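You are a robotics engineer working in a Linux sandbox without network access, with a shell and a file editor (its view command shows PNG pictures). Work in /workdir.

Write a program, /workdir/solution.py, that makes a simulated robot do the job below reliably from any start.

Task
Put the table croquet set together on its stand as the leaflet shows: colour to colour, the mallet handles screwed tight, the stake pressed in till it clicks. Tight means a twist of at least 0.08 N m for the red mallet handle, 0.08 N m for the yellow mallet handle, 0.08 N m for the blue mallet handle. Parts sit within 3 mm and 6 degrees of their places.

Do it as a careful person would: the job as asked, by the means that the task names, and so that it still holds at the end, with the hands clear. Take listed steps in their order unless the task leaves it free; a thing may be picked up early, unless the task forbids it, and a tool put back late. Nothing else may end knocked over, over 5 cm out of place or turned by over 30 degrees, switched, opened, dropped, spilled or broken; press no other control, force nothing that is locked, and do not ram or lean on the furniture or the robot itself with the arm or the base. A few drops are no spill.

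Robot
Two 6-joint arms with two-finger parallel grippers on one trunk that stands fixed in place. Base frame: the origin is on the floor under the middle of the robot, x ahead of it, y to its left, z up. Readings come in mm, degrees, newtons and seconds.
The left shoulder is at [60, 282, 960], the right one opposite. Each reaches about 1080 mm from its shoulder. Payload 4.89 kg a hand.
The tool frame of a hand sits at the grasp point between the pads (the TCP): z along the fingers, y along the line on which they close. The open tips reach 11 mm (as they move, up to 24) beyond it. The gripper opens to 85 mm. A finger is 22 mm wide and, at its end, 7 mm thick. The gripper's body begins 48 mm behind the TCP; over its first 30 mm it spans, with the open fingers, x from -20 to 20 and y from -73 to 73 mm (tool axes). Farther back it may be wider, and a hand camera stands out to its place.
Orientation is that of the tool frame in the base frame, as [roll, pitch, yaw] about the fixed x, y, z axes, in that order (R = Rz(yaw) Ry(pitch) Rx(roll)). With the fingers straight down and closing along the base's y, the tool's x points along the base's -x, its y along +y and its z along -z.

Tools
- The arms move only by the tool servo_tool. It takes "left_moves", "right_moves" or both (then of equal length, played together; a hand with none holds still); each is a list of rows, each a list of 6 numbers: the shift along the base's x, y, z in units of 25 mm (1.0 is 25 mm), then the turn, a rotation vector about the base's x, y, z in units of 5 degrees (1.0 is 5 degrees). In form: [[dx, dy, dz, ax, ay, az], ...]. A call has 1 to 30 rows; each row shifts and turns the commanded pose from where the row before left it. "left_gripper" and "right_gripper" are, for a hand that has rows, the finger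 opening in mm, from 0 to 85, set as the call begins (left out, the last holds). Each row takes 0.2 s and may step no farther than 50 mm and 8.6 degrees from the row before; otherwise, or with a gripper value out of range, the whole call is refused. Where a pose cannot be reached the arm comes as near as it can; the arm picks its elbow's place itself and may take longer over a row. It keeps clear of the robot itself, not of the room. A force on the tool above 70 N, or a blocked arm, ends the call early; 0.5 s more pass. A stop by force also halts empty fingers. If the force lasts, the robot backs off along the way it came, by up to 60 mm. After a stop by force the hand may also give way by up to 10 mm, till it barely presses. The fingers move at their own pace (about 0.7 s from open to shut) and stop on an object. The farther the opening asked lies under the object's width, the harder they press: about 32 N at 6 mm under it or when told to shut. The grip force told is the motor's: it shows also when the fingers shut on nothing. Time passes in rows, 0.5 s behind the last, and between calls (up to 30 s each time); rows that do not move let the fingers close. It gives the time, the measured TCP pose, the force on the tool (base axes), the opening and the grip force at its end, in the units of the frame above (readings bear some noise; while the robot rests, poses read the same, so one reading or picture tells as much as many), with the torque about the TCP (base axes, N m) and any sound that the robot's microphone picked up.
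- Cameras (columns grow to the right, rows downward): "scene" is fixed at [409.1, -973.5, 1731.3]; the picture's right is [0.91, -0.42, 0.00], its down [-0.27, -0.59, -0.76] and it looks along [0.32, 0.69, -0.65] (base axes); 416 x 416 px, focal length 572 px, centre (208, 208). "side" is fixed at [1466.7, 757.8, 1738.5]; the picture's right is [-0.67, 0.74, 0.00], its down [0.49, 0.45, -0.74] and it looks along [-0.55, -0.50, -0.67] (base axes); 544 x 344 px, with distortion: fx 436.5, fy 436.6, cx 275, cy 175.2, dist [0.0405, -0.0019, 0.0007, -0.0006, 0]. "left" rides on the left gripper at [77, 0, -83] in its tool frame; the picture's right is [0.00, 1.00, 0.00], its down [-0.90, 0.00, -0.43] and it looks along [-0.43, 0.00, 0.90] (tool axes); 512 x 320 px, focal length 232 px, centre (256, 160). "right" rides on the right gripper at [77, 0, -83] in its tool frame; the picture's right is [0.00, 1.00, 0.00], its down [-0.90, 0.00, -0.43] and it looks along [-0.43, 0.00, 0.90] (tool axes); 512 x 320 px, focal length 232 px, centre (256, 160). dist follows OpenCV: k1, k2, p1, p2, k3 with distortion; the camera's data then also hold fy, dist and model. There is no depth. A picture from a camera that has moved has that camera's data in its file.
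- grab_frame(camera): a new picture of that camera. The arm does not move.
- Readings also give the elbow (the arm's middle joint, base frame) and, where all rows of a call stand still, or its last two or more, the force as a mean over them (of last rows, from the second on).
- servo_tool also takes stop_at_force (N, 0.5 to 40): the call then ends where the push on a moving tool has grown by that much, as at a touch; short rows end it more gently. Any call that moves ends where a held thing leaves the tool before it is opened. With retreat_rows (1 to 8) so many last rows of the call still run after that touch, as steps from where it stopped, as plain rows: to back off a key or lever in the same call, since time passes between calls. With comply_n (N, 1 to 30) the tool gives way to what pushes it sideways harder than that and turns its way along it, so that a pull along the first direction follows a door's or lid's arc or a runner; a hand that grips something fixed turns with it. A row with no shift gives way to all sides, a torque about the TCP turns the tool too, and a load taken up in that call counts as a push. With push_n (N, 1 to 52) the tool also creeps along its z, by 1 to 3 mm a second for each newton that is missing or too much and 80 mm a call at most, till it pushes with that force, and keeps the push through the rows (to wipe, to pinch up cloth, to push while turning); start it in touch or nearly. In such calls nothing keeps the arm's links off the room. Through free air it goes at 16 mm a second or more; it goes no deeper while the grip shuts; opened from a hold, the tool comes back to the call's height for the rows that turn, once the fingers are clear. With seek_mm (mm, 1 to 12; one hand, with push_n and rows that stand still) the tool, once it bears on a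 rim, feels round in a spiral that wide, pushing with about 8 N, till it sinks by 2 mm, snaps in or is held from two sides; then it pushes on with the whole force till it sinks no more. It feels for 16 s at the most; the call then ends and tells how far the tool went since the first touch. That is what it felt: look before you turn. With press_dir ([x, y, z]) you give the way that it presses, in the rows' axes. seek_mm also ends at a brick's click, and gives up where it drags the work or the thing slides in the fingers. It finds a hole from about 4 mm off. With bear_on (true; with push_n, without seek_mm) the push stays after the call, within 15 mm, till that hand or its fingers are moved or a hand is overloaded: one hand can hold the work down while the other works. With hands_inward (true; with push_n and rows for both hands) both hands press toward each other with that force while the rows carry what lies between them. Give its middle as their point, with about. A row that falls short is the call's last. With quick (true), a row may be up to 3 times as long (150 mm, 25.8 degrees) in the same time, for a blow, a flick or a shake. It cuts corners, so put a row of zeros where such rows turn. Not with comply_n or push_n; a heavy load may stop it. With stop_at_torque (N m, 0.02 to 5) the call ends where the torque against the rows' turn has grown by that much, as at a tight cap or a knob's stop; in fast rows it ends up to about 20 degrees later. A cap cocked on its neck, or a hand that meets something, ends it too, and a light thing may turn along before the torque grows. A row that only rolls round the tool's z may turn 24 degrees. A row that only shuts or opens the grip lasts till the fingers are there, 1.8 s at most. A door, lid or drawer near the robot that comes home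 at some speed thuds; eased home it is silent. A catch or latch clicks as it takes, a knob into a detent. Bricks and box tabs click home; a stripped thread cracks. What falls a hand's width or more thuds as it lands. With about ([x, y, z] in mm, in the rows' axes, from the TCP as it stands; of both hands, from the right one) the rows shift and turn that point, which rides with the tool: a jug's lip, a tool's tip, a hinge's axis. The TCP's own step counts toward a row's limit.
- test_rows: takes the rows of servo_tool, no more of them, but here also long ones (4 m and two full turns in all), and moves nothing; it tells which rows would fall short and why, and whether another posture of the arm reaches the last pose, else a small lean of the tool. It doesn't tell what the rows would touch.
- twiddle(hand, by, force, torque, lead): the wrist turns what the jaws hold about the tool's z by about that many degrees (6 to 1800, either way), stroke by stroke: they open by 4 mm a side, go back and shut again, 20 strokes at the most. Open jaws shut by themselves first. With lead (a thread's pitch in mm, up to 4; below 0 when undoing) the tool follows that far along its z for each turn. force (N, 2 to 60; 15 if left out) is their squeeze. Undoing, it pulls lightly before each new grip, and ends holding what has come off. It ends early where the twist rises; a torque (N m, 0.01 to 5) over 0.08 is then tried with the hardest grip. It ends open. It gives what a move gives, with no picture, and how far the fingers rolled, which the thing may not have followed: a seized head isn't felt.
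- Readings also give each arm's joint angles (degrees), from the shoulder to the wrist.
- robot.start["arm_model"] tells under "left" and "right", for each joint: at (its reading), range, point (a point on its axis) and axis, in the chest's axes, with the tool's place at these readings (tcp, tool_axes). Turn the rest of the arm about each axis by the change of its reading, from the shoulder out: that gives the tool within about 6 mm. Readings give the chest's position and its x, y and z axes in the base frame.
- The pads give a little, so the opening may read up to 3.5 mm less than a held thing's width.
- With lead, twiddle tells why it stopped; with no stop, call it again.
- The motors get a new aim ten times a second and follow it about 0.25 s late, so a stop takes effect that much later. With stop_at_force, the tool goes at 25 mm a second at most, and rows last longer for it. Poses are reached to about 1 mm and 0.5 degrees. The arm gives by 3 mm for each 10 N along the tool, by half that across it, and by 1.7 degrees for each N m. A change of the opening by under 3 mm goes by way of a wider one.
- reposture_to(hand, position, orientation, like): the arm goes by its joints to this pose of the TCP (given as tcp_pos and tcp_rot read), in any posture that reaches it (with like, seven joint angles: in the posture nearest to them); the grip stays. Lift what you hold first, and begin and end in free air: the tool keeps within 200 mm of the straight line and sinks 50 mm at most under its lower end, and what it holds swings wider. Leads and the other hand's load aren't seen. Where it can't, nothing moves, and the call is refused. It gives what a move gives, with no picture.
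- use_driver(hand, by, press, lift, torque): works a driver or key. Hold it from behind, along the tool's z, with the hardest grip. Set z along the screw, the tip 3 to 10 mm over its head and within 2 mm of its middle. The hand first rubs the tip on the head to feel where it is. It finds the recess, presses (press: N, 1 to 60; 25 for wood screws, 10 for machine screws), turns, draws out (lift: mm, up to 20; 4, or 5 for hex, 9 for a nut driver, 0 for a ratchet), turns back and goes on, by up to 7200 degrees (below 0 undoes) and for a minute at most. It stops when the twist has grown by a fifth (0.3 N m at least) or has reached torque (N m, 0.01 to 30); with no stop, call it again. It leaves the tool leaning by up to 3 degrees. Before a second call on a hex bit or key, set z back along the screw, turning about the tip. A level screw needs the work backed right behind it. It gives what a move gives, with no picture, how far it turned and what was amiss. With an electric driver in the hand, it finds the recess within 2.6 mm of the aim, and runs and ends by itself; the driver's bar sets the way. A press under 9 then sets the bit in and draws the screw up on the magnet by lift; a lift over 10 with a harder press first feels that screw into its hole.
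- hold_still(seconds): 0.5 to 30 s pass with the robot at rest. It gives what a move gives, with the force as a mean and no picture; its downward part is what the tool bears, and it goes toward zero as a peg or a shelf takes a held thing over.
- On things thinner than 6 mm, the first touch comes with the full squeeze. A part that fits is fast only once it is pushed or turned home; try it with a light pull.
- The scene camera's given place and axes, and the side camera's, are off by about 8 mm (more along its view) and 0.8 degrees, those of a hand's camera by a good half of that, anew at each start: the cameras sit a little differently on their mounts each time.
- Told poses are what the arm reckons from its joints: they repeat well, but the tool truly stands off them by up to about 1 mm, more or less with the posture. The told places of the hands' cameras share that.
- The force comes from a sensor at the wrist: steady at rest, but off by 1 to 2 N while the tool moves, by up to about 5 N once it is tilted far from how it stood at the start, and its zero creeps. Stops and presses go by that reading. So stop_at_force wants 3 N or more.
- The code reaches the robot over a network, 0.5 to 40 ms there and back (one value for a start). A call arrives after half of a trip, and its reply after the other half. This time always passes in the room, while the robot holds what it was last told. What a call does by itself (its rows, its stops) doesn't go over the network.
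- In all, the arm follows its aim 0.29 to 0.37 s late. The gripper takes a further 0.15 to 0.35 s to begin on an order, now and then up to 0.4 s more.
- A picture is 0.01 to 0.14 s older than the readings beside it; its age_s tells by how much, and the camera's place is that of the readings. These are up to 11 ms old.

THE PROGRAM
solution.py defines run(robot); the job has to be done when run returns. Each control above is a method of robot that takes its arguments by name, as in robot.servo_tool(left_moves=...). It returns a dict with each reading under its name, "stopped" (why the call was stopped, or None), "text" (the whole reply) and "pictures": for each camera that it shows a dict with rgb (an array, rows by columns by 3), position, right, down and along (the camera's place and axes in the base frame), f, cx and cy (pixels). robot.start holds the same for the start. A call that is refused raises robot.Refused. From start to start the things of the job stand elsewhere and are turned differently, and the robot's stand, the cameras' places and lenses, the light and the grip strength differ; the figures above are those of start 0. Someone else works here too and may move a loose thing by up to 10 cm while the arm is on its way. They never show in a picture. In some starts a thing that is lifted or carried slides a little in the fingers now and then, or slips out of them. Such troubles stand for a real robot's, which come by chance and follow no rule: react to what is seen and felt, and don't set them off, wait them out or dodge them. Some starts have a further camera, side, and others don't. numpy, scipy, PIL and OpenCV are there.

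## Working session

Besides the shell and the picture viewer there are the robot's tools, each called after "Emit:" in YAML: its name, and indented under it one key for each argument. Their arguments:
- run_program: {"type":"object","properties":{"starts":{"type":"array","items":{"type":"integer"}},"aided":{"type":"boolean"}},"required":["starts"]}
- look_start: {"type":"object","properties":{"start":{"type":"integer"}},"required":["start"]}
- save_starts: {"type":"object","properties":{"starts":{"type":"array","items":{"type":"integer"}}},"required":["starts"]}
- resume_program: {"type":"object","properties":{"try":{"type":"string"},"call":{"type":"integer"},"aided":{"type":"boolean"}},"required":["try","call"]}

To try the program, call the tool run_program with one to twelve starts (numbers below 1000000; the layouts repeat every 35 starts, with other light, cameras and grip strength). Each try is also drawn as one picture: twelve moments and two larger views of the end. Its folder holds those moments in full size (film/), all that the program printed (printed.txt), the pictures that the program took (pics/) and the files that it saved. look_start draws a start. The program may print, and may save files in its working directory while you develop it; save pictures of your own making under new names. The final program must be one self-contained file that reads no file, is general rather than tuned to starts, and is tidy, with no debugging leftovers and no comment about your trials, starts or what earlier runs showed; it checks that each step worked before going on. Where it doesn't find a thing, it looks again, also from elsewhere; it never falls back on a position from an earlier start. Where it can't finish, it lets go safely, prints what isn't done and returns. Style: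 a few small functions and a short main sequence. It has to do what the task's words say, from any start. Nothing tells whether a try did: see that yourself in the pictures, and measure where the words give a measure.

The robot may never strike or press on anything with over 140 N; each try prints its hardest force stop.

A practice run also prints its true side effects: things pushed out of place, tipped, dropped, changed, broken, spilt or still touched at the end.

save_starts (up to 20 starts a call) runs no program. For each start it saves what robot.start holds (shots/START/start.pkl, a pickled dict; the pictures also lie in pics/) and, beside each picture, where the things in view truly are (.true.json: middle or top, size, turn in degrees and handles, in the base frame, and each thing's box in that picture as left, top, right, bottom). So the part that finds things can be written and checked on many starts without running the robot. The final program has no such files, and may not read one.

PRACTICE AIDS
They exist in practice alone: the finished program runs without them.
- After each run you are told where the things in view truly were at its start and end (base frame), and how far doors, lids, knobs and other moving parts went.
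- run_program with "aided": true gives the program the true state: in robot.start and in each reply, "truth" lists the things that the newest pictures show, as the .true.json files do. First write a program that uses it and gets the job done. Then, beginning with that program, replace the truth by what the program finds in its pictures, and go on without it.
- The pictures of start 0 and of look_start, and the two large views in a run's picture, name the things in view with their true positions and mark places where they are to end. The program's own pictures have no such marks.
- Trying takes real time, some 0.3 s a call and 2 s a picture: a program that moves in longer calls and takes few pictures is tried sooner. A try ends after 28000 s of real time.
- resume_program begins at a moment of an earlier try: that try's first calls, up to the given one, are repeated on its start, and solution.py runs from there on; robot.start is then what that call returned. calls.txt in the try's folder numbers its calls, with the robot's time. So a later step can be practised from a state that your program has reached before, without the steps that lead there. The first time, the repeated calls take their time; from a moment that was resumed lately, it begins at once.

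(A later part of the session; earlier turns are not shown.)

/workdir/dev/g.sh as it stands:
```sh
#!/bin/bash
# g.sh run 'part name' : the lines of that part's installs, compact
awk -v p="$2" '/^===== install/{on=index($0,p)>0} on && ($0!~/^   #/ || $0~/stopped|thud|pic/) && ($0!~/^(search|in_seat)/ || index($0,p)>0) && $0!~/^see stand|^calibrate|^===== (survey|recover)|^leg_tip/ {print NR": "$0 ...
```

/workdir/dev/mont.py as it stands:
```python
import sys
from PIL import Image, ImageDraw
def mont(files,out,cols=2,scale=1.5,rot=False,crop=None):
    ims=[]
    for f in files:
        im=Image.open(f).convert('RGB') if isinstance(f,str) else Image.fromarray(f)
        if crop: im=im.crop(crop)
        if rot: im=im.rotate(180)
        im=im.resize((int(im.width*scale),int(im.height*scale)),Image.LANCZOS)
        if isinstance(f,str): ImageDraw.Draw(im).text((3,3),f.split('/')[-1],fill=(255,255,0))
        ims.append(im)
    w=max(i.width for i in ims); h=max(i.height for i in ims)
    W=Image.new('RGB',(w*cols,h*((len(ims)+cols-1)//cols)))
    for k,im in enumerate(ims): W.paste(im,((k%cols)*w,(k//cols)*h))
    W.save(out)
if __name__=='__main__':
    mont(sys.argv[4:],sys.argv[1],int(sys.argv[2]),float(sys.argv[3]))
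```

```bash
cd /workdir/dev; cat t_log.py | head -40; for r in "404 hoop 4" "410 hoop 2" "410 hoop 4" "421 hoop 4"; do set -- $r; echo "== $r"; W=150 ./g.sh 043_start$1 "$2 $3" | grep -v 'see hoop\|TROUBLE' | sed -n '3,16p'; done
```

```text
import sys,time,pickle,glob
import numpy as np
np.set_printoptions(suppress=True,precision=1,linewidth=200,legacy='1.25')
exec(''.join(open(f).read() for f in sorted(glob.glob('/workdir/dev/src/*.py'))))
from mont import mont
def load(run): return pickle.load(open(glob.glob(f'/workdir/runs/{run}/log.pkl')[0],'rb'))
def getview(L,i,final=False):
    v=L['views'][i]; return View(v['pic'],v['tool'],v['opening'],L['mounts'][v['side']] if final else v['mount'],v['tint'])
def draw(v,items,scale=2,dim=True):
    im=v.rgb*(0.6+0.4*v.open[...,None]) if dim else v.rgb.copy()
    im=cv2.resize(im.clip(0,255).astype(np.uint8),None,fx=scale,fy=scale,interpolation=cv2.INTER_CUBIC)
    for part,pose in items:
        for P,_ in part.pieces:
            h=cv2.convexHull(v.project(carried(pose,P)).astype(np.float32)); cv2.polylines(im,[np.int32(((h+.5)*scale-.5).clip(-2000,4000)*16)],True,(255,0,255),1,cv2.LINE_AA,4)
    return im
def paints(v):
    P=v.paint; im=np.zeros(v.rgb.shape)
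    for k,c in dict(table=(0,70,0),wood=(60,30,0),pale=(200,140,100),red=(255,0,0),yellow=(255,255,0),blue=(0,60,255),white=(255,255,255)).items():
        m=P[k][...,None]; im=im*(1-m)+m*c
    return im.astype(np.uint8)
def alltruth(L,idx=None):
    d={}
    for i,v in enumerate(L['views']):
        if idx is None or i in idx:
            for t in v['truth'] or []: d[(t['name'],tuple(t['centre']))]=t
    return list(d.values())
def tname(part): return {'ball':part.name.replace('ball','croquet ball'),'hoop':'wire hoop','stake':'striped stake','stand':'croquet stand'}.get(part.kind,part.name)
def terr(part,pose,T):
    c=part.centre(pose)+(0,0,8*(part.kind=='stand')); C=[t for t in T if t['name']==tname(part)]
    if not C: return None,None
    t=min(C,key=lambda t:norm(c-t['centre'])); return c-t['centre'],t
PARTS={p.name:p for p in [make_stand(),*make_parts()]}
def crop(v,items,point,r=70,scale=3,h=None):
    c=v.project(np.array([point],float))[0]; h=h or r; x,y=int(np.clip(c[0],r,512-r)),int(np.clip(c[1],h,320-h))
    return draw(v,items,scale,False)[scale*(y-h):scale*(y+h),scale*(x-r):scale*(x+r)]
== 404 hoop 4
(pic 60) 445: search hoop 4 [0.41,0.14,0.17,0.37,0.19,0.1] [675. -345. 782.] tilt 0 
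450: grasp hoop 4 tare 0.9 o 3.6 
453: plan hoop 4 left hold [-0. 0. 76.5] z [0.0,0.0,-1.0] w 3 o 21 
455: INJECT drop hoop 4 [715. -260.1 867.3]
462: FAILED it slipped out of the fingers
(pic 61 62 63 64 65 66) 484: search hoop 4 [0.8,0.3,0.27,0.2,0.23,0.13] [676. -240. 756.] tilt 103 
492: ===== install hoop 4 real 949
499: locate hoop 4 at [678. -240. 751.] err [-0.4 -0.5 0.8] tilt 89.8/90 dyaw 0.3 
500: plan hoop 4 right hold [21.1 24.5 22. ] z [-0.0,-1.0,-0.0] w 3 o 11 
(pic 69) 503: study hoop 4 at [678. -240. 751.] err [-0.4 -0.7 0.8] tilt 89.8/90 dyaw 0.3 
505: #300 t640 R5 sf=6 -> [699.1,-227.7,786.4] [180,0,-90] F [-0.4,-0.1,2.4] o 11.2 STOP
514: locate hoop 4 at [678. -239. 751.] err [-0.4 -0.4 0.5] tilt 89.8/90 dyaw 0.1 
515: plan hoop 4 right hold [21. 23.7 52.3] z [-0.0,-0.97,-0.26] w 3 o 11 
(pic 72) 518: study hoop 4 at [678. -239. 751.] err [-0.2 -0.1 0.5] tilt 89.8/90 dyaw 0.2 
== 410 hoop 2
346: grasp hoop 2 tare -0.3 o 2.8 [3.9s]
350: INJECT drop hoop 2 [788.1 -60. 1072.2]
351: #208 t445 R5 Rg11.1 -> [790.3,-31.8,1074.1] [171,12,91] F [0.1,0.0,0.7] o 10.8 heard: thud,thud
355: FAILED it slipped out of the fingers
(pic 49 50 51 52 53 54) 377: search hoop 2 [0.61,0.93,0.41,0.33,0.33,0.07] [928. -111. 743.] tilt 90 
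385: ===== install hoop 2 real 837
392: locate hoop 2 at [928. -111. 742.] err [-0.5 1.2 0.1] tilt 89.8/90 dyaw -0.2 
393: plan hoop 2 NO PLAN of 604 
400: locate hoop 2 at [928. -111. 742.] err [-0.2 1.5 -0.1] tilt 90.1/90 dyaw -0.1 
401: plan hoop 2 NO PLAN of 604 
408: locate hoop 2 at [928. -111. 742.] err [-0.5 1.4 -0.1] tilt 90.0/90 dyaw -0.1 
409: plan hoop 2 NO PLAN of 604 
411: FAILED no way was found to take it
(pic 61 62 63 64 65 66) 432: search hoop 2 [0.63,0.58,0.92,0.31,0.3,0.27] [928. -111. 743.] tilt 90 
== 410 hoop 4
645: grasp hoop 4 tare -0.4 o 3.1 
649: INJECT drop hoop 4 [655.2 -228.5 1079.5]
650: #352 t840 R5 Rg10.8 -> [644.0,-159.5,1080.0] [180,0,140] F [0.2,0.5,0.4] o 10.8 heard: thud
654: FAILED it slipped out of the fingers
(pic 107 108 109 110 111 112) 677: search hoop 4 [0.82,0.34,0.3,0.23,0.17,0.2] [752. -247. 758.] tilt 77 
684: ===== install hoop 4 real 1500
691: locate hoop 4 at [928. -110. 742.] err [-0.3 1.6 0.1] tilt 90.0/90 dyaw -0.2 
692: plan hoop 4 NO PLAN of 604 
699: locate hoop 4 at [927. -110. 742.] err [-0.5 1.5 0.1] tilt 90.1/90 dyaw -0.1 
700: plan hoop 4 NO PLAN of 604 
708: locate hoop 4 at [927. -111. 742.] err [-0.6 1.4 0.3] tilt 90.2/90 dyaw -0.1 
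709: plan hoop 4 NO PLAN of 604 
711: FAILED no way was found to take it
(pic 119 120 121 122 123 124) 733: search hoop 4 [0.86,0.33,0.3,0.24,0.46,0.17] [753. -247. 758.] tilt 77 
== 421 hoop 4
(pic 55) 397: search hoop 4 [0.46,0.44,0.4,0.36,0.25,0.39] [675. -342. 782.] tilt 0 
402: grasp hoop 4 tare -0.4 o 3.2 
406: INJECT drop hoop 4 [819.1 64.1 917.6]
407: #241 t484 R5 Rg10.8 -> [841.5,125.9,896.9] [-177,12,-95] F [-0.8,0.3,-0.1] o 10.8 heard: thud
411: FAILED it slipped out of the fingers
(pic 56 57 58 59 60 61) 433: search hoop 4 [0.21,0.2,0.15,0.22,0.23,0.17] [626. -304. 782.] tilt 0 
(pic 62 63 64 65 66 67) 459: search hoop 4 [0.17,0.13,0.2,0.14,0.09,0.16] [619. -245. 782.] tilt 0 
(pic 68 69 70 71 72 73) 484: search hoop 4 [0.23,0.2,0.18,0.19,0.12,0.07] [630. -316. 782.] tilt 0 
491: FAILED it was not found
493: ===== install hoop 4 real 942
(pic 74 75 76 77 78 79) 513: search hoop 4 [0.27,0.16,0.18,0.25,0.17,0.16] [626. -311. 782.] tilt 0 
(pic 80 81 82 83 84 85) 539: search hoop 4 [0.17,0.17,0.16,0.12,0.08,0.08] [993. 397. 764.] tilt 90 
(pic 86 87 88 89 90 91) 564: search hoop 4 [0.35,0.21,0.19,0.22,0.15,0.18] [795. -62. 800.] tilt 0 
571: plan hoop 4 left hold [-0. 0. 64.5] z [-0.0,0.0,-1.0] w 3 o 21 
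```

```bash
cd /workdir/dev; ls; wc -l src/*.py; cat build.py; cat src/a_geometry.py
```

```text
__pycache__
build.py
e1.py
f.sh
g.sh
h1.py
h2.py
hole.py
hv.py
k1.py
k2.py
k3.py
kall.sh
lg.sh
lib.py
lstat.py
lt.py
m1.py
m2.py
m3.py
m39.py
m4.py
m5.py
m6.py
m7.py
mont.py
p1.py
pc.py
pv.py
q.py
q2.py
q3.py
q4.py
q5.py
s1.py
src
src_bak1
src_bak2
src_bak3
src_bak4
src_bak5
src_bak6
src_bak7
src_bak8
sub.py
t1.py
t10.py
t11.py
t12.py
t13.py
t14.py
t15.py
t16.py
t17.py
t2.py
t3.py
t4.py
t5.py
t6.py
t7.py
t8.py
t9.py
t_arm.py
t_log.py
t_vis.py
tail_drop.py
tail_job.py
tail_log.py
tail_nip.py
tail_only.py
tail_rdrop.py
tail_rdrop2.py
tail_resume.py
tail_survey.py
tail_wire.py
truth.py
v1.py
v2.py
v3.py
v4.py
v5.py
v6.py
vis.py
  239 src/a_geometry.py
  275 src/b_vision.py
  318 src/c_motion.py
  208 src/d_find.py
  498 src/e_job.py
 1538 total
import sys,glob
src=''.join(open(f).read() for f in sorted(glob.glob('/workdir/dev/src/*.py')))
for t in sys.argv[1:]: src+='\n\n'+open('/workdir/dev/'+t).read()
compile(src,'solution.py','exec')
open('/workdir/solution.py','w').write(src); print(src.count('\n'),'lines')
"""Put the table croquet set together on its stand, in the order of the leaflet.

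Lengths are in mm and angles in degrees. A pose is a 4 x 4 matrix in the base frame.
Things are found by fitting the outlines of their shapes to the hand cameras' pictures.
"""
import contextlib
import copy
import itertools
import re
from dataclasses import dataclass

import cv2
import numpy as np
from numpy.linalg import inv, norm
from scipy.spatial.transform import Rotation

TABLE, BOARD = 740.0, 8.0       # the table's height, and the thickness of the boards on it
WORK_AREA = np.array([[570, -680], [1090, 680]])
COLOURS = ("red", "yellow", "blue")


class Trouble(Exception):
    """A step did not work out."""


# ------------------------------------------------------------------ geometry

def shift(x=0.0, y=0.0, z=0.0):
    pose = np.eye(4)
    pose[:3, 3] = x, y, z
    return pose


def turn(x=0.0, y=0.0, z=0.0):
    pose = np.eye(4)
    pose[:3, :3] = cv2.Rodrigues(np.radians([x, y, z], dtype=float))[0]
    return pose


def carried(pose, points):
    """Points of a body's own frame, with the body at a pose (or at each of many)."""
    return points @ pose[..., :3, :3].swapaxes(-1, -2) + pose[..., None, :3, 3]


def step(start, end):
    """The shift and the rotation vector from one pose to another."""
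    rotation = Rotation.from_matrix(end[:3, :3] @ start[:3, :3].T)
    return end[:3, 3] - start[:3, 3], rotation.as_rotvec(degrees=True)


def angle(a, b):
    """The angle between unit vectors."""
    return np.degrees(np.arccos(np.clip((a * b).sum(-1), -1, 1)))


def spins(count):
    return np.array([turn(z=360 * i / count) for i in range(count)])


def lathe(*profile):
    """Points on a body that is round about z, from pairs of radius and height."""
    return np.vstack([carried(spins(32), np.array([[r, 0, z]]))[:, 0] for r, z in profile])


def slab(a, b, corner, *heights):
    """Points on a rectangle with round corners and half sides a and b, at some heights."""
    arc = np.radians([0, 30, 60, 90])
    return np.array([[i * (a - corner + corner * np.cos(t)), j * (b - corner + corner * np.sin(t)), z]
                     for i in (-1, 1) for j in (-1, 1) for t in arc for z in heights])


def beads(blocks):
    """Spheres (x, y, z, radius) that fill blocks given as middle and half sides."""
    spheres = []
    for block in blocks:
        radius = min(block[3:])
        lines = [c + np.linspace(radius - h, h - radius, 1 + int(np.ceil(2 * (h - radius) / max(radius, 6))))
                 for c, h in zip(block[:3], block[3:])]
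        spheres += [(*point, radius) for point in itertools.product(*lines)]
    return np.array(spheres)


UP = np.array([0, 0, 1.0])
DOWN = turn(y=180)


# ------------------------------------------------------------------ the parts

@dataclass(eq=False)
class Part:
    name: str
    kind: str
    pieces: list        # convex shapes as (points, paint)
    probes: list        # (point, paint) for the coarse search, which starts from the first
    blocks: list        # middle and half sides, for keeping clear
    rests: list         # ways it may lie: (attitude, height of the first probe over the table, yaws to try)
    twins: np.ndarray   # turns that leave it the same
    grips: list         # holds with which it can be put in place: (tool pose in its frame, width, cost)
    seat: np.ndarray = None     # its place in the stand's frame
    catches: list = ()          # holds for taking it up when it has fallen over, to hand it on
    touches: list = ()          # holds for the work on it once it is in its seat
    girth: float = 0.0          # how far from the z axis its probes show
    axis: int = 2               # along which its pieces are stacked
    pose: np.ndarray = None     # where it was last seen
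    mounted: bool = False       # it is on the stand
    clicked: bool = False
    done: bool = False
    failures: int = 0

    def centre(self, pose=None):
        return carried(self.pose if pose is None else pose, np.array([self.blocks[0][:3]], float))[..., 0, :]

    def anchor(self, pose):
        return carried(pose, np.array([self.probes[0][0]], float))[..., 0, :]

    def in_sight(self, eye):
        """Its pieces as they cover each other, seen from a point of its frame: holes first, if they face that way."""
        def depth(piece):
            return -1 if piece[1] == "hole" else abs(eye - eye.clip(piece[0].min(0), piece[0].max(0)))[self.axis]
        return sorted((piece for piece in self.pieces if piece[1] != "hole" or eye[2] > 40), key=depth)

    def points(self, pose):
        return carried(pose, np.vstack([points for points, _ in self.pieces]))


def upright(pose):
    return pose[..., 2, 2] > 0.75


def grips(point, yaw, width, backs, leans=range(-30, 61, 15), cost=0):
    """Holds on a point of a part, from its top or leaning; a positive lean brings the camera on top."""
    return [(shift(*point) @ turn(z=yaw) @ DOWN @ turn(y=lean) @ shift(z=-back), width, cost + 2 * i + abs(lean) / 15)
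            for lean in leans for i, back in enumerate(backs)]


ACROSS = (-120, -105, -90, -75, -60, 60, 75, 90, 105, 120)


def make_stand():
    base = np.vstack([slab(135, 77.5, 2, 1, 18.5), slab(133.5, 76, 1, 20)])
    pieces, probes = [(base, "wood")], [((0, 34, 27), "yellow")]
    blocks, holds = [(0, 0, 10, 135, 77.5, 10), (0, -58, 28, 131, 5, 8)], []
    for u, colour in zip((-88, 0, 88), COLOURS):
        pieces += [(slab(37.8, 17.8, 0.1, 20, 29.3) + (u, 50, 0), colour),
                   (lathe((12.7, 20), (12.7, 24)) + (u, -6, 0), colour)]
        probes += [((u + i, v, 27), colour) for i, v in ((-25, 34), (25, 34), (-25, 66), (25, 66), (-10, -6), (10, -6))]
        probes += [((u + i, -30, 20), "wood") for i in (-30, 30)]
        blocks += [(u, 50, 24.7, 37.8, 17.8, 4.7)]
        holds += grips((u, 50, 24), 0, 35.6, (21,), cost=abs(u) / 20) + grips((u, 50, 24), 180, 35.6, (21,), cost=abs(u) / 20)
    pieces += [(lathe((2.4, 36)) + (i * u, -58, 0), "hole") for u in (26, 68, 84, 126) for i in (-1, 1)]
    probes += [((u, v, 20), "wood") for u in (-105, -47, 47, 105) for v in (-70, -45)]
    return Part("stand", "stand", pieces, probes, blocks, [(np.eye(4), 27, 90)], spins(1), holds)


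def make_head(colour, u):
    def stretch(*ends):
        return carried(turn(y=90), np.vstack([slab(11.2, 11.2, 4, x) if abs(x) > 32 else slab(12.9, 12.9, 5, x) for x in ends]))

    pieces = [(stretch(-21.7, 21.7), colour), (lathe((5.3, 13)), "hole")]
    pieces += [piece for s in (-1, 1) for piece in ((stretch(21.7 * s, 26.3 * s), "pale band"), (stretch(26.3 * s, 31 * s, 33 * s), colour))]
    probes = [((x, y, 3), colour) for x, y in ((0, 0), (0, -9), (0, 9), (-16, -7), (-16, 7), (16, -7), (16, 7), (-30, 0), (30, 0))]
    rests = [(np.eye(4), 19, 24), (turn(y=90), 36, 12)]
    holds = grips((0, 0, 0), 0, 26, (20, 24)) + grips((0, 0, 0), 90, 66, (13, 17, 21), cost=12)
    catches = holds + [(turn(x=roll) @ turn(y=90) @ hold, width, cost)      # on end, it is held aslant and so topples when set down
                       for roll in range(0, 360, 90) for hold, width, cost in grips((0, 0, 19), 0, 26, (20,), (-30, 30, 45))]
    return Part(f"{colour} mallet head", "head", pieces, probes, [(0, 0, 0, 33, 13, 13)], rests, spins(2),
                holds, shift(u, 50, 33), catches, axis=0)


def make_ball(colour, u):
    body = lathe(*[(15.9 * np.cos(t), 15.9 * np.sin(t)) for t in np.radians(np.arange(-85, 86, 10))])
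    probes = [((0, 0, 0), colour)] + [(point, colour) for point in lathe((11, 0))[::4]]
    twins = np.array([spin @ turn(y=lean) for spin in spins(12) for lean in (0, 15, 30, -15, -30)])
    holds = [(DOWN @ shift(z=-back), 32, cost) for back, cost in ((17, 0), (19.5, 8))]
    return Part(f"{colour} ball", "ball", [(body, colour)], probes, [(0, 0, 0, 16, 16, 16)], [(np.eye(4), 20, 1)], twins,
                holds, shift(u, -6, 38), holds)


def make_handle(colour, u):
    pieces = [(lathe((7.5, 12), (7.5, 15)), "pale"), (lathe((6, 15), (6, 142)), "pale"),
              (lathe((6.5, 142), (8, 145), (8, 199), (6, 202)), colour)]
    probes = [((0, 0, z), colour) for z in (172, 147, 155, 163, 181, 189, 197)] + [((0, 0, z), "pale") for z in (130, 105, 80)]
    rests = [(np.eye(4), 180, 1), (turn(y=90), 14, 72), (turn(y=90), 30, 72)]
    catches = [hold for z in (110, 130, 85, 60, 35) for hold in grips((0, 0, z), 0, 12, (12, 18, 21, 23.3), ACROSS, abs(110 - z) / 10)]
    return Part(f"{colour} mallet handle", "handle", pieces, probes, [(0, 0, 101, 8, 8, 101)], rests, spins(24),
                grips((0, 0, 178), 0, 16, (10, 18, 22, 26)), shift(u, 50, 43), catches, grips((0, 0, 178), 0, 34, (18,), (0,)), 7)


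def make_hoop(number, u):
    leg = lathe((0.5, 0), (1.5, 1), (1.5, 60))
    bar = carried(shift(z=66.5) @ turn(y=90), lathe((1.5, -14), (1.5, 14)))
    pieces = [(leg + (21, 0, 0), "wire"), (leg - (21, 0, 0), "wire"), (bar, "wire")]
    probes = [((x, 0, 66.5), "white") for x in (0, -15, -8, 8, 15)] + [((x, 0, z), "wire") for x in (-21, 21) for z in (56, 42, 28)]
    rests = [(np.eye(4), 74.5, 48)] + [(turn(x=tilt), height, 48) for tilt, height in ((90, 7), (90, 24), (77, 24), (103, 9))]
    catches = [hold for x in (-21, 21) for z in (22, 30, 38, 46, 8)
               for hold in grips((x, 0, z), 90, 3, (14, 19, 24.5), ACROSS, abs(z - 22) / 4)]
    catches += grips((21, 0, 22), 0, 3, (14,), (-90,)) + grips((21, 0, 22), 180, 3, (14,), (90,))
    leans = range(-30, 46, 15)      # only in the hoop's plane: pads that lie askew to the wire twist it in its holes
    return Part(f"hoop {number}", "hoop", pieces, probes, [(0, 0, 34, 22.5, 1.5, 34)], rests, spins(2),
                grips((0, 0, 66.5), 0, 3, (-2, 10, 17), leans), shift(u, -58, 20), catches, grips((0, 0, 66.5), 0, 24, (17.5,)))


def make_stake():
    bands = ((15, 62, "pale"), (62, 71, "blue band"), (75, 84, "yellow"), (88, 97, "red band"))
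    pieces = [(lathe((7, low), (7, high)), paint) for low, high, paint in bands] + [(lathe((7, 97), (7, 99), (3, 108)), "pale")]
    probes = [((0, 0, z), paint) for z, paint in ((92.5, "red band"), (79.5, "yellow"), (66.5, "blue band"), (45, "pale"), (102, "pale"))]
    rests = [(np.eye(4), 101.5, 1), (turn(y=90), 13, 36), (turn(y=90), 25, 36), (turn(y=75), 30, 36), (turn(y=105), 16, 36)]
    catches = [hold for z in (45, 25, 65, 90) for hold in grips((0, 0, z), 0, 14, (12, 19, 22, 23.3), ACROSS, abs(40 - z) / 4)]
    return Part("stake", "stake", pieces, probes, [(0, 0, 54, 7, 7, 54)], rests, spins(24),
                grips((0, 0, 86), 0, 14, (12, 19, 23, 27)), shift(0, -58, 22), catches, grips((0, 0, 108), 0, 0, (24,)), 7)


def make_parts():
    """The parts, in the order of the leaflet's steps."""
    parts = [make(colour, u) for make in (make_head, make_ball, make_handle) for colour, u in zip(COLOURS, (-88, 0, 88))]
    return parts + [make_hoop(i + 1, u) for i, u in enumerate((-105, -47, 47, 105))] + [make_stake()]


def make_rack(parts):
    """The blocks in which the handles, the hoops and the stake stand at first, all in line with the hoops."""
    sizes = {"handle": (30, 12, 8), "hoop": (31, 9, 8), "stake": (12, 12, 8)}
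    standing = [part for part in parts if part.kind in sizes and upright(part.pose) and not part.mounted]
    pose = next((part.pose for part in standing if part.kind == "hoop"), np.eye(4))
    blocks = [(*(inv(pose) @ part.pose @ shift(z=7))[:3, 3], *sizes[part.kind]) for part in standing]
    return Part("rack", "stand", [], [], blocks, [], spins(1), [], pose=pose)


def finger_blocks(opening):
    """Both fingers in the tool frame; their tips swing forward as they close."""
    tip = 24.3 - 57 * (1 - np.sqrt(1 - (opening / 114 - 0.105) ** 2))
    inner = opening / 2
    return [block for s in (-1, 1) for block in (
        (0, s * (inner + 3.6), tip - 19, 11, 3.6, 19),
        (0, s * (inner + 7), tip - 29, 11, 7, 14),
        (0, s * (inner + 14), tip - 57, 14, 14, 14))]


HAND_BLOCKS = [(0, 0, -70, 22, 62, 22), (0, 0, -150, 42, 42, 70), (52, 0, -108, 30, 14, 14), (82, 0, -93, 27, 27, 27)]
```

```bash
cd /workdir/dev; cat src/e_job.py
```

```text
# ------------------------------------------------------------------ taking and placing

LIFT, BACK = 45, 70
BERTH = 30                          # how far from all else the hands stay when one hands a part to the other
PLAY = {"hoop": 18, "stand": 12}    # how much wider than a part the fingers let go, where that is not 8
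SINK = {"head": (3, 7, 8), "ball": (1, 4, 5), "handle": (-2, 2.5, 4), "hoop": (2, 11, 8), "stake": (-4, 9, 20)}
# over a part's seat: the height to lower it to, the height from which it is in, and the force to stop at


def fallen(bench, part):
    return not upright(part.pose) and not bench.holder()


def nested(bench, part):
    """Whether a loose head lies about its cradle, from whose colour it does not stand out."""
    return part.kind == "head" and not bench.holder() and norm(part.centre() - part.centre(bench.seat(part))) < 30


def best_tool(bench, arm, part, pose, hold, opening, ignore=(), roll=0):
    """The cheapest way to have a hold on a part at a pose, the hand turned to near a roll, as cost and twin."""
    tools = pose @ part.twins @ hold
    stages = np.stack([tools, tools @ shift(z=-BACK / 2), tools @ shift(z=-BACK), shift(z=LIFT) @ tools], 1)
    handed = bench.holder() not in (None, arm, *ignore)
    if handed:      # out of the other hand, it is not lifted
        stages[:, 3] = tools
    strain = arm.strain(stages.reshape(-1, 4, 4)).reshape(-1, 4).max(1)
    cost = 8 * strain + angle(tools[:, :3, 2], -UP) / 7 + abs(arm.roll(tools) - roll) / 40
    cost += 25 * sum((1 - norm(tools[:, :3, 3] - place, axis=1) / 40).clip(0) for place in bench.misses)
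    cost[strain >= 1] = np.inf
    lowest = part.points(pose)[:, 2].min() + BOARD * (part.kind == "ball")      # a ball may lie against a board's edge
    floor = TABLE + 20 if part is bench.stand else np.clip(lowest, TABLE, TABLE + BOARD)
    usable = np.isfinite(cost)
    if usable.any():
        poses = stages[usable].reshape(-1, 4, 4)
        gap = bench.clearance(arm, poses, opening, [part, *ignore], floor, False)
        if handed:
            gap = np.minimum(gap, bench.clearance(arm, poses, opening, [part, bench.other(arm)]) - 0.7 * BERTH)
        gap = gap.reshape(-1, 4).min(1)
        cost[usable] += np.where(gap > 0, 1.5 * (10 - gap).clip(0), np.inf)
    return cost.min(), part.twins[cost.argmin()]


def placing(bench, arm, part, goal, hold, width):
    """The cheapest way to put a part at a goal with a hold, as cost and twin. What stands on the stand goes along with it."""
    riders = [other for other in bench.parts if other.mounted and part is bench.stand]
    return best_tool(bench, arm, part, goal, hold, width + PLAY.get(part.kind, 8), [bench.other(arm), *riders])


def levelled(hoop):
    """The catches of a fallen hoop that lies a little aslant, turned about the leg till both fingertips are equally high."""
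    slant = np.degrees(np.arctan2(hoop.pose[2, 1], hoop.pose[2, 0])) % 180 - 90
    turns = {s: shift(21 * s) @ turn(z=slant * (abs(slant) < 30)) @ shift(-21 * s) for s in (-1, 1)}
    return [(turns[np.sign(hold[0, 3])] @ hold, width, cost) for hold, width, cost in hoop.catches]


def choices(bench, part, goal):
    """The ways to take a part next, as (cost, arm, hold, width, roll at the goal): best such as lead there, else catches."""
    giver = bench.holder()
    arms, ways = [arm for arm in bench.arms if arm is not giver], []
    for arm, (hold, width, cost) in itertools.product(arms, [] if fallen(bench, part) else part.grips):
        effort, twin = placing(bench, arm, part, goal, hold, width)
        if np.isfinite(effort):
            ways.append((cost + effort, arm, hold, width, arm.roll((goal @ twin @ hold)[None])[0]))
    if not (giver and ways):
        catches = levelled(part) if part.kind == "hoop" and fallen(bench, part) else part.catches
        ways += [(cost + 100, arm, hold, width, 0) for arm in arms for hold, width, cost in catches]
    return sorted(ways, key=lambda way: way[0])


def plan(bench, part, ways):
    """The arm, the hold, the width and the finger opening with which a part is best taken, or None."""
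    best = np.inf, None
    for (cost, arm, hold, width, roll), play in itertools.product(ways, (8,) if fallen(bench, part) else (18, 8)):
        cost += (18 - play) / 2 + norm(part.centre() - arm.base) / 50
        if cost < best[0]:
            taking, twin = best_tool(bench, arm, part, part.pose, hold, width + play, roll=roll)
            best = min(best, (cost + taking, (arm, twin @ hold, width, width + play)), key=lambda option: option[0])
    return best[1]


def hold_out(bench, giver, ways):
    """Hold a part out low over the table, leaning toward the other hand, so that this can take it in one of some ways."""
    part, hold = giver.load
    taker = bench.other(giver)
    points = bench.random.uniform((680, -300, 850, 10, -45, 0), (800, 300, 1080, 80, 15, 360), (4000, 6))
    tools = fold(points * (1, 1, 1, -giver.sign, 1, 1))
    holds = np.array([twin @ way[2] for way in ways[:12] for twin in part.twins[::1 + len(part.twins) // 12]])
    takes = (tools[:, None] @ inv(hold) @ holds).reshape(-1, 4, 4)
    hard = taker.strain(takes) + angle(takes[:, :3, 2], np.array([0.3, -0.6 * taker.sign, -0.74])) / 60
    hard = hard.reshape(len(tools), -1)
    best = np.argsort(2 * giver.strain(tools) + hard.min(1) + points[:, 2] / 150 + abs(points[:, 1]) / 500)[:800]
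    tools, takes = tools[best], takes[best * len(holds) + hard[best].argmin(1)]
    gaps = [bench.clearance(taker, takes @ shift(z=-back), 30, [part, giver]) for back in (0, BACK)]
    clear = np.min([bench.clearance(giver, tools, giver.opening), *gaps], 0) > BERTH
    for tool in tools[clear & (giver.strain(tools) < 1)][:20]:
        part.pose = tool @ inv(hold)
        if plan(bench, part, ways[:12]):
            bench.travel(giver, tool)
            return see_load(giver, giver.view())
    raise Trouble("it cannot be handed over")


def approach(bench, part, goal):
    """Bring a suitable hand in front of a part, and see that the part lies as was thought. Gives the plan."""
    giver = bench.holder()
    if fallen(bench, part):
        locate(bench, part)
    for attempt in range(6):
        ways = choices(bench, part, goal)
        if giver and (attempt == 0 or not plan(bench, part, ways)):
            hold_out(bench, giver, ways)
        chosen = plan(bench, part, ways)
        if chosen:
            arm, hold, _, opening = chosen
            bench.travel(arm, part.pose @ hold @ shift(z=-BACK), opening)
            study(bench, arm.view(), part)
            if max(map(norm, step(arm.pose @ shift(z=BACK), part.pose @ hold))) < 9 + 3 * attempt:
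                return chosen
        elif not giver:
            if attempt > 1:
                break
            locate(bench, part)
    raise Trouble("no way was found to take it")


def study(bench, view, part):
    """Take from a close picture how a part lies."""
    giver = bench.holder()
    if nested(bench, part):
        part.pose = fit([view], part, part.pose, part.pose, (2, 4, 0, 0, 0, 3))[0]
    elif giver or fallen(bench, part):
        part.pose = fit([view], part, part.pose, shift(*part.centre()), (2, 2, 2 if giver else 0.5, 0.4, 0.4, 0.4), (7, 4, 2))[0]
    else:
        see(bench, view, part)
    if giver:
        giver.load = part, inv(part.pose) @ giver.pose


def grasp(bench, part, goal):
    """Close the fingers on a part. Gives the arm, its hold, and the weight that it felt with the hand empty."""
    for _ in range(2):
        arm, hold, width, opening = approach(bench, part, goal)
        tool = part.pose @ hold
        arm.line(tool @ shift(z=-40))
        tare = arm.weight
        wire = part.kind == "hoop" and fallen(bench, part)
        spare = wire * (24.5 - abs(hold[1, 3]))     # how far the tips are to reach past the wire
        touched = arm.line(tool @ shift(z=7 * (wire and spare < 4.5)), stop_at_force=6)["stopped"]
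        if norm(step(arm.pose, tool)[0]) < (5 + spare if touched else 7.5):
            if tare - arm.weight > 2.5 and not fallen(bench, part):     # closing would drag what the tips rest on
                arm.line(arm.pose @ shift(z=-3))
            if arm.clasp(width, bool(wire and touched)):
                return arm, inv(part.pose) @ arm.pose, tare
        bench.misses.append(tool[:3, 3])
        withdraw(arm, opening)
    raise Trouble("the fingers did not close on it")


def withdraw(arm, opening):
    """Let go and draw the hand straight back."""
    arm.load = None
    arm.grip(opening)
    arm.settle(arm.pose @ shift(z=-BACK), within=5)


def take(bench, part):
    """Take a part out of the other hand, or lift it from where it lies, making sure that nothing comes along."""
    giver = bench.holder()
    arm, hold, tare = grasp(bench, part, bench.seat(part))
    arm.load, tool = (part, hold), arm.pose
    if giver:
        withdraw(giver, giver.width + 18)
        return bench.park(giver)
    arm.line(shift(z=28) @ tool, pace=10)
    if arm.weight - tare > 2.7:
        arm.line(tool, pace=5, stop_at_force=8)
        withdraw(arm, arm.width + 8)
        raise Trouble("it is stuck")
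    arm.line(shift(z=LIFT) @ tool)


def pick(bench, part):
    """Get a part into a hand that can put it in its seat. Gives the arm."""
    for _ in range(4):
        arm = bench.holder()
        if arm and arm.load[1][2, 2] < -0.4:
            cost, twin = placing(bench, arm, part, bench.seat(part), arm.load[1], arm.width)
            if np.isfinite(cost):
                arm.load = part, twin @ arm.load[1]
                return arm
        take(bench, part)
    raise Trouble("its place cannot be reached")


def sound(bench, arm):
    """Feel how far a hoop has slid down in the fingers, by setting its legs on the stand beside their holes."""
    part, hold = arm.load
    tool = bench.seat(part) @ shift(y=-10) @ hold
    arm.line(shift(z=LIFT) @ tool)
    arm.line(shift(z=-10) @ tool, pace=3, stop_at_force=4)
    arm.load = part, shift(z=arm.pose[2, 3] - tool[2, 3]) @ hold
    arm.line(shift(z=LIFT) @ arm.pose)


def line_up(bench, arm, part):
    """Bring a held part over its seat, looking at both. Gives the tool's pose at the seat."""
    seen = sounded = False
    beside = shift(y=-10 * (part.kind == "hoop"))       # in line with the other hoops, its tip would not show against them
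    for _ in range(7):
        hold = arm.load[1]
        above = shift(z=LIFT) @ bench.seat(part) @ beside @ hold
        off = max(map(norm, step(arm.pose, above)))
        if seen and off < 3:
            return bench.seat(part) @ hold
        if off > 25:
            bench.travel(arm, above)
        else:
            arm.line(above)
        view = arm.view()
        see_load(arm, view)
        see(bench, view, bench.stand)
        seen = sounded or part.kind != "hoop" or abs(arm.load[1][0, 3] - hold[0, 3]) < 2.2
        if not seen:        # it has slid, and a picture does not tell down from along
            sound(bench, arm)
            sounded = True
    raise Trouble("it could not be lined up with its place")


def place(bench, arm, part):
    """Lower a held part into its seat and let go. Where it stands on the rim, look again, then try a little to each side."""
    height, entered, force = SINK[part.kind]
    for aside in ((0, 0), (0, 0), (1.8, 0), (-1.8, 0), (0, 1.8), (0, -1.8)):
        tool = line_up(bench, arm, part)
        tool[:3, 3] += bench.stand.pose[:3, :2] @ aside
        arm.settle(shift(z=22) @ tool)
        weight = arm.weight
        part.clicked = "snap" in arm.line(shift(z=height) @ tool, pace=4, stop_at_force=force)["text"]
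        perched = part.kind == "head" and weight - arm.weight > 2.5     # one end bears on the rim while the other sinks
        if arm.pose[2, 3] - tool[2, 3] < entered and not perched:
            part.pose, part.mounted = bench.seat(part), True
            return withdraw(arm, arm.width + PLAY.get(part.kind, 8))
        arm.line(shift(z=22) @ tool)
    raise Trouble("it did not go in")


def put_down(bench, arm):
    """Lower what a hand holds onto a free spot of the table, and let go."""
    part, hold = arm.load
    depth = max(24, part.points(inv(hold))[:, 2].max())
    spots = table_grid(5).reshape(-1, 3)
    tools = np.tile(DOWN, (len(spots), 1, 1))
    tools[:, :3, 3] = spots + (depth + 60) * UP
    merit = bench.room.ravel().clip(max=110) * ~over(bench.stand.pose, spots, 70) - abs(spots[:, 1]) / 20 - 100 * arm.strain(tools)
    bench.travel(arm, tools[merit.argmax()])
    arm.line(shift(z=-68) @ arm.pose, stop_at_force=4)
    withdraw(arm, arm.width + 18)
    part.pose = None


def hole_up(bench, part):
    return any(shows_hole(view, part.pose) for view in locate(bench, part)) and upright(part.pose)


def tip_over(bench, part):
    """Take a head by its ends, tip it over its edge and let it settle on its next face."""
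    before, after = (hold for hold, _, _ in grips((0, 0, 0), 90, 66, (13,), (-15, 45)))
    arm = bench.nearest_arm(part.centre())
    cost, twin = best_tool(bench, arm, part, part.pose, after, 84)
    if not np.isfinite(cost) or not upright(part.pose):
        raise Trouble("it cannot be rolled where it lies")
    pose = part.pose @ twin
    bench.travel(arm, pose @ before @ shift(z=-BACK), 84)
    if not arm.line(pose @ before, stop_at_force=6)["stopped"] and arm.clasp(66):
        arm.line(shift(z=10) @ pose @ before)
        arm.line(shift(z=10) @ pose @ after)
        arm.line(pose @ after, pace=3, stop_at_force=4)
    withdraw(arm, 84)


def turn_up(bench, part):
    """See that a loose head lies free, its hole on top. If not, lay it on the open table and roll it face by face."""
    if nested(bench, part):
        yaw = np.degrees(np.arctan2(part.pose[1, 0], part.pose[0, 0]))
        part.pose = shift(*part.centre()[:2], bench.seat(part)[2, 3]) @ turn(z=yaw)
    elif hole_up(bench, part):
        return
    take(bench, part)
    put_down(bench, bench.holder())
    survey(bench, [part])
    for _ in range(6):
        if hole_up(bench, part):
            return
        tip_over(bench, part)
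    raise Trouble("its hole was not found")


# ------------------------------------------------------------------ the stand

def overreach(bench, part, stands):
    """For poses of the stand, how hard it is to get at a part's seat: 0 is easy, 1 or more can hardly be done."""
    def easiest(arms, grips):
        twins = spins(min(len(part.twins), 8))
        holds = np.array([twin @ hold for hold, _, cost in grips if cost <= 2 for twin in twins])
        if part.kind in ("hoop", "stake"):      # the camera and the wrist have to stay away from the handles
            holds = holds[carried(holds, np.array([[82, 0, -93.0], [0, 0, -150]]))[..., 1].max(1) < 60]
        tools = (stands[:, None] @ part.seat @ holds @ shift(z=-BACK)).reshape(-1, 4, 4)
        return np.min([(arm.strain(tools) + angle(tools[:, :3, 2], -UP) / 60).reshape(len(stands), -1) for arm in arms], (0, 2))

    hard = easiest([bench.nearest_arm(part.centre())], part.grips)
    return np.maximum(hard, easiest(bench.arms, part.touches)) if part.touches else hard


def best_slide(bench, parts):
    """Poses along a free way over the table that brings some parts' seats into easier reach; none if there is no such way."""
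    moves = np.array(list(itertools.product(range(-180, 41, 15), range(-180, 181, 15), range(-63, 64, 9))), float)
    ways = np.array([[shift(*move[:2] * share) @ bench.stand.pose @ turn(z=move[2] * share) for share in (0.25, 0.5, 0.75, 1)]
                     for move in moves])
    rim = np.array([(u, v, 0) for u in np.linspace(-135, 135, 19) for v in np.linspace(-77, 77, 11)])
    free = (sample(bench.room, (carried(ways, rim)[..., 1::-1] - WORK_AREA[0, ::-1]) / 5) > 7).all((1, 2))
    ends = np.array([bench.stand.pose, *ways[free, -1]])
    hard = {part: overreach(bench, part, ends).clip(0.4) for part in bench.known() if not part.mounted}
    cost = 200 * np.max([hard[part] for part in parts if part in hard], 0) + 60 * np.max(list(hard.values()), 0)
    best = np.argmin(cost + np.r_[-15, abs(moves[free]) @ (0.1, 0.1, 0.25)])
    return ways[free][best - 1] if best else []


def bring_stand_near(bench, part):
    """Slide the stand over the table while seats are beyond reach; for the last time before the handles go in."""
    for _ in range(3):
        parts = [other for other in bench.known() if not other.mounted and part.kind in (other.kind, "handle")]
        if max(overreach(bench, other, bench.stand.pose[None])[0] for other in parts) < 0.8:
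            return
        survey(bench, [part])
        way = best_slide(bench, parts)
        if not len(way):
            return
        arm, hold, _ = grasp(bench, bench.stand, way[-1])
        for pose in way:
            if arm.line(pose @ hold, pace=6, stop_at_force=25)["stopped"]:
                break
        bench.set_stand(arm.pose @ inv(hold))
        withdraw(arm, arm.width + PLAY["stand"])
        see(bench, arm.view(), bench.stand)


# ------------------------------------------------------------------ finishing

def confirm(bench, part):
    """Make sure that a part is in its seat, from where a hand is or else from a new place. Gives its pose in the seat's frame."""
    point = part.centre(bench.seat(part))
    for arm in bench.arms:
        if norm(arm.pose[:3, 3] - point) < 130:
            with contextlib.suppress(Trouble):
                return check(bench, arm.view(), part)
    return check(bench, bench.look(bench.nearest_arm(point), point, 200), part)


def hover(bench, part):
    """Bring a hand over a part on the stand, to work on it. Gives the arm and its pose in the seat's frame."""
    options = []
    for arm, (hold, opening, cost) in itertools.product(bench.arms, part.touches):
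        effort, twin = best_tool(bench, arm, part, bench.seat(part), hold, opening)
        options.append((effort + cost + 5 * (norm(arm.pose[:3, 3] - part.centre()) > 250), arm, twin @ hold, opening))
    cost, arm, hold, opening = min(options, key=lambda option: option[0])
    if not np.isfinite(cost):
        raise Trouble("no hand can get at it")
    bench.travel(arm, bench.seat(part) @ hold @ shift(z=-BACK), opening)
    return arm, hold


def screw_tight(bench, part):
    """Turn a handle home till the twist has risen well over what is asked."""
    arm, hold = hover(bench, part)
    height = check(bench, arm.view(), part)[2, 3]
    arm.line(shift(z=height) @ bench.seat(part) @ hold, stop_at_force=6)
    for _ in range(4):
        stopped = arm.call("twiddle", hand=arm.side, by=720, force=20, lead=3, torque=0.13)["stopped"] or ""
        if stopped:
            break
    withdraw(arm, 34)
    twist = re.search(r"([\d.]+) N m", stopped)
    tight = float(twist[1]) >= 0.1 if twist else "torque asked" in stopped
    if check(bench, arm.view(), part)[2, 3] > -4.5 or not tight:
        raise Trouble(f"it is not screwed home ({stopped})")


def straighten(bench, part):
    """Nudge the top of a leaning hoop just past upright, where it stays."""
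    arm, hold = hover(bench, part)
    push, before = 12.8, 0
    for _ in range(7):
        lean = np.degrees(check(bench, arm.view(), part)[1, 2])
        if abs(lean) < 3:
            return
        push += 0.9 * np.sign(lean * before)
        seat, before = bench.seat(part), lean
        arm.line(seat @ hold, stop_at_force=4)
        arm.line(seat @ shift(y=-push * np.sign(lean)) @ hold, pace=2)
        arm.line(seat @ hold, pace=3)
        arm.line(seat @ hold @ shift(z=-BACK))
    raise Trouble("it still leans")


def press_home(bench, part):
    """Press on the stake's top with closed fingers, unless it has clicked already."""
    if not part.clicked:
        confirm(bench, part)
        arm, hold = hover(bench, part)
        seat = bench.seat(part)
        part.clicked = "snap" in arm.line(shift(z=-12) @ seat @ hold, pace=4, stop_at_force=25)["text"]
        arm.line(seat @ hold @ shift(z=-BACK))
    if confirm(bench, part)[2, 3] > 2 and not part.clicked:
        raise Trouble("it did not click")


FINISH = {"head": confirm, "ball": confirm, "handle": screw_tight, "hoop": straighten, "stake": press_home}


# ------------------------------------------------------------------ the job

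PATIENCE = 10   # failures after which a part is given up


def install(bench, part):
    """Bring one part from wherever it is to its finished state."""
    if part.pose is None:
        survey(bench, [part] if bench.room is not None else bench.parts)
    if not part.mounted:
        if nested(bench, part) or part.kind == "head" and part.failures and not bench.holder():
            turn_up(bench, part)
        if part.kind in ("head", "ball", "handle") and not bench.holder():
            bring_stand_near(bench, part)
        place(bench, pick(bench, part), part)
    FINISH[part.kind](bench, part)
    part.done = True


def recover(bench, part):
    """After a failure, take a fresh look. A part that is still held gets one more try before it is put down."""
    arm = bench.holder()
    if arm and part.failures % 2:
        return see(bench, bench.look(arm, bench.stand.centre(), 330), bench.stand)
    if arm:
        put_down(bench, arm)
    survey(bench, [part])


def attempt(step, name, *arguments):
    """Do a step and tell whether it worked."""
    try:
        step(*arguments)
    except Trouble as trouble:
        print(f"{name}: {trouble}")
        return False
    return True


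def next_part(bench):
    """The first part of the leaflet that is still to do and not given up. A handle needs its head."""
    places = [tuple(part.seat[:2, 3]) for part in bench.parts]
    return next((part for part, spot in zip(bench.parts, places) if not part.done and part.failures < PATIENCE
                 and (part.kind != "handle" or bench.parts[places.index(spot)].done)), None)


def inspect(bench):
    """Look at the stand from two sides, and put each part that seems amiss back on the list."""
    middle = bench.stand.pose[:3, 3] + 60 * UP
    views = [bench.look(bench.nearest_arm(middle), middle, 300, yaw) for yaw in (-75, 75)]
    see(bench, views[0], bench.stand)
    for part in bench.parts:
        if part.done and part.kind != "head":       # a handle that stands right tells of its head
            pose, score = in_seat(bench, views, part)
            part.done = score > SURE and angle(pose[:3, 2], UP) < 3.5


def assemble(bench):
    while part := bench.holder().load[0] if bench.holder() else next_part(bench):
        if not attempt(install, part.name, bench, part):
            part.failures += 1
            attempt(recover, part.name, bench, part)
            part.failures += 3 * (part.pose is None)    # it has been looked for from many places
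        if part.failures >= PATIENCE and bench.holder():
            withdraw(bench.holder(), 85)


def run(robot):
    bench = Bench(robot)
    assemble(bench)
    for _ in range(3):
        if any(part.done for part in bench.parts) and attempt(inspect, "inspection", bench) and not next_part(bench):
            break
        assemble(bench)
    for arm in bench.arms:
        attempt(bench.park, f"{arm.side} arm", arm)
    missing = [part.name for part in bench.parts if not part.done]
    print("Not done: " + ", ".join(missing) if missing else "The set is together.")
```

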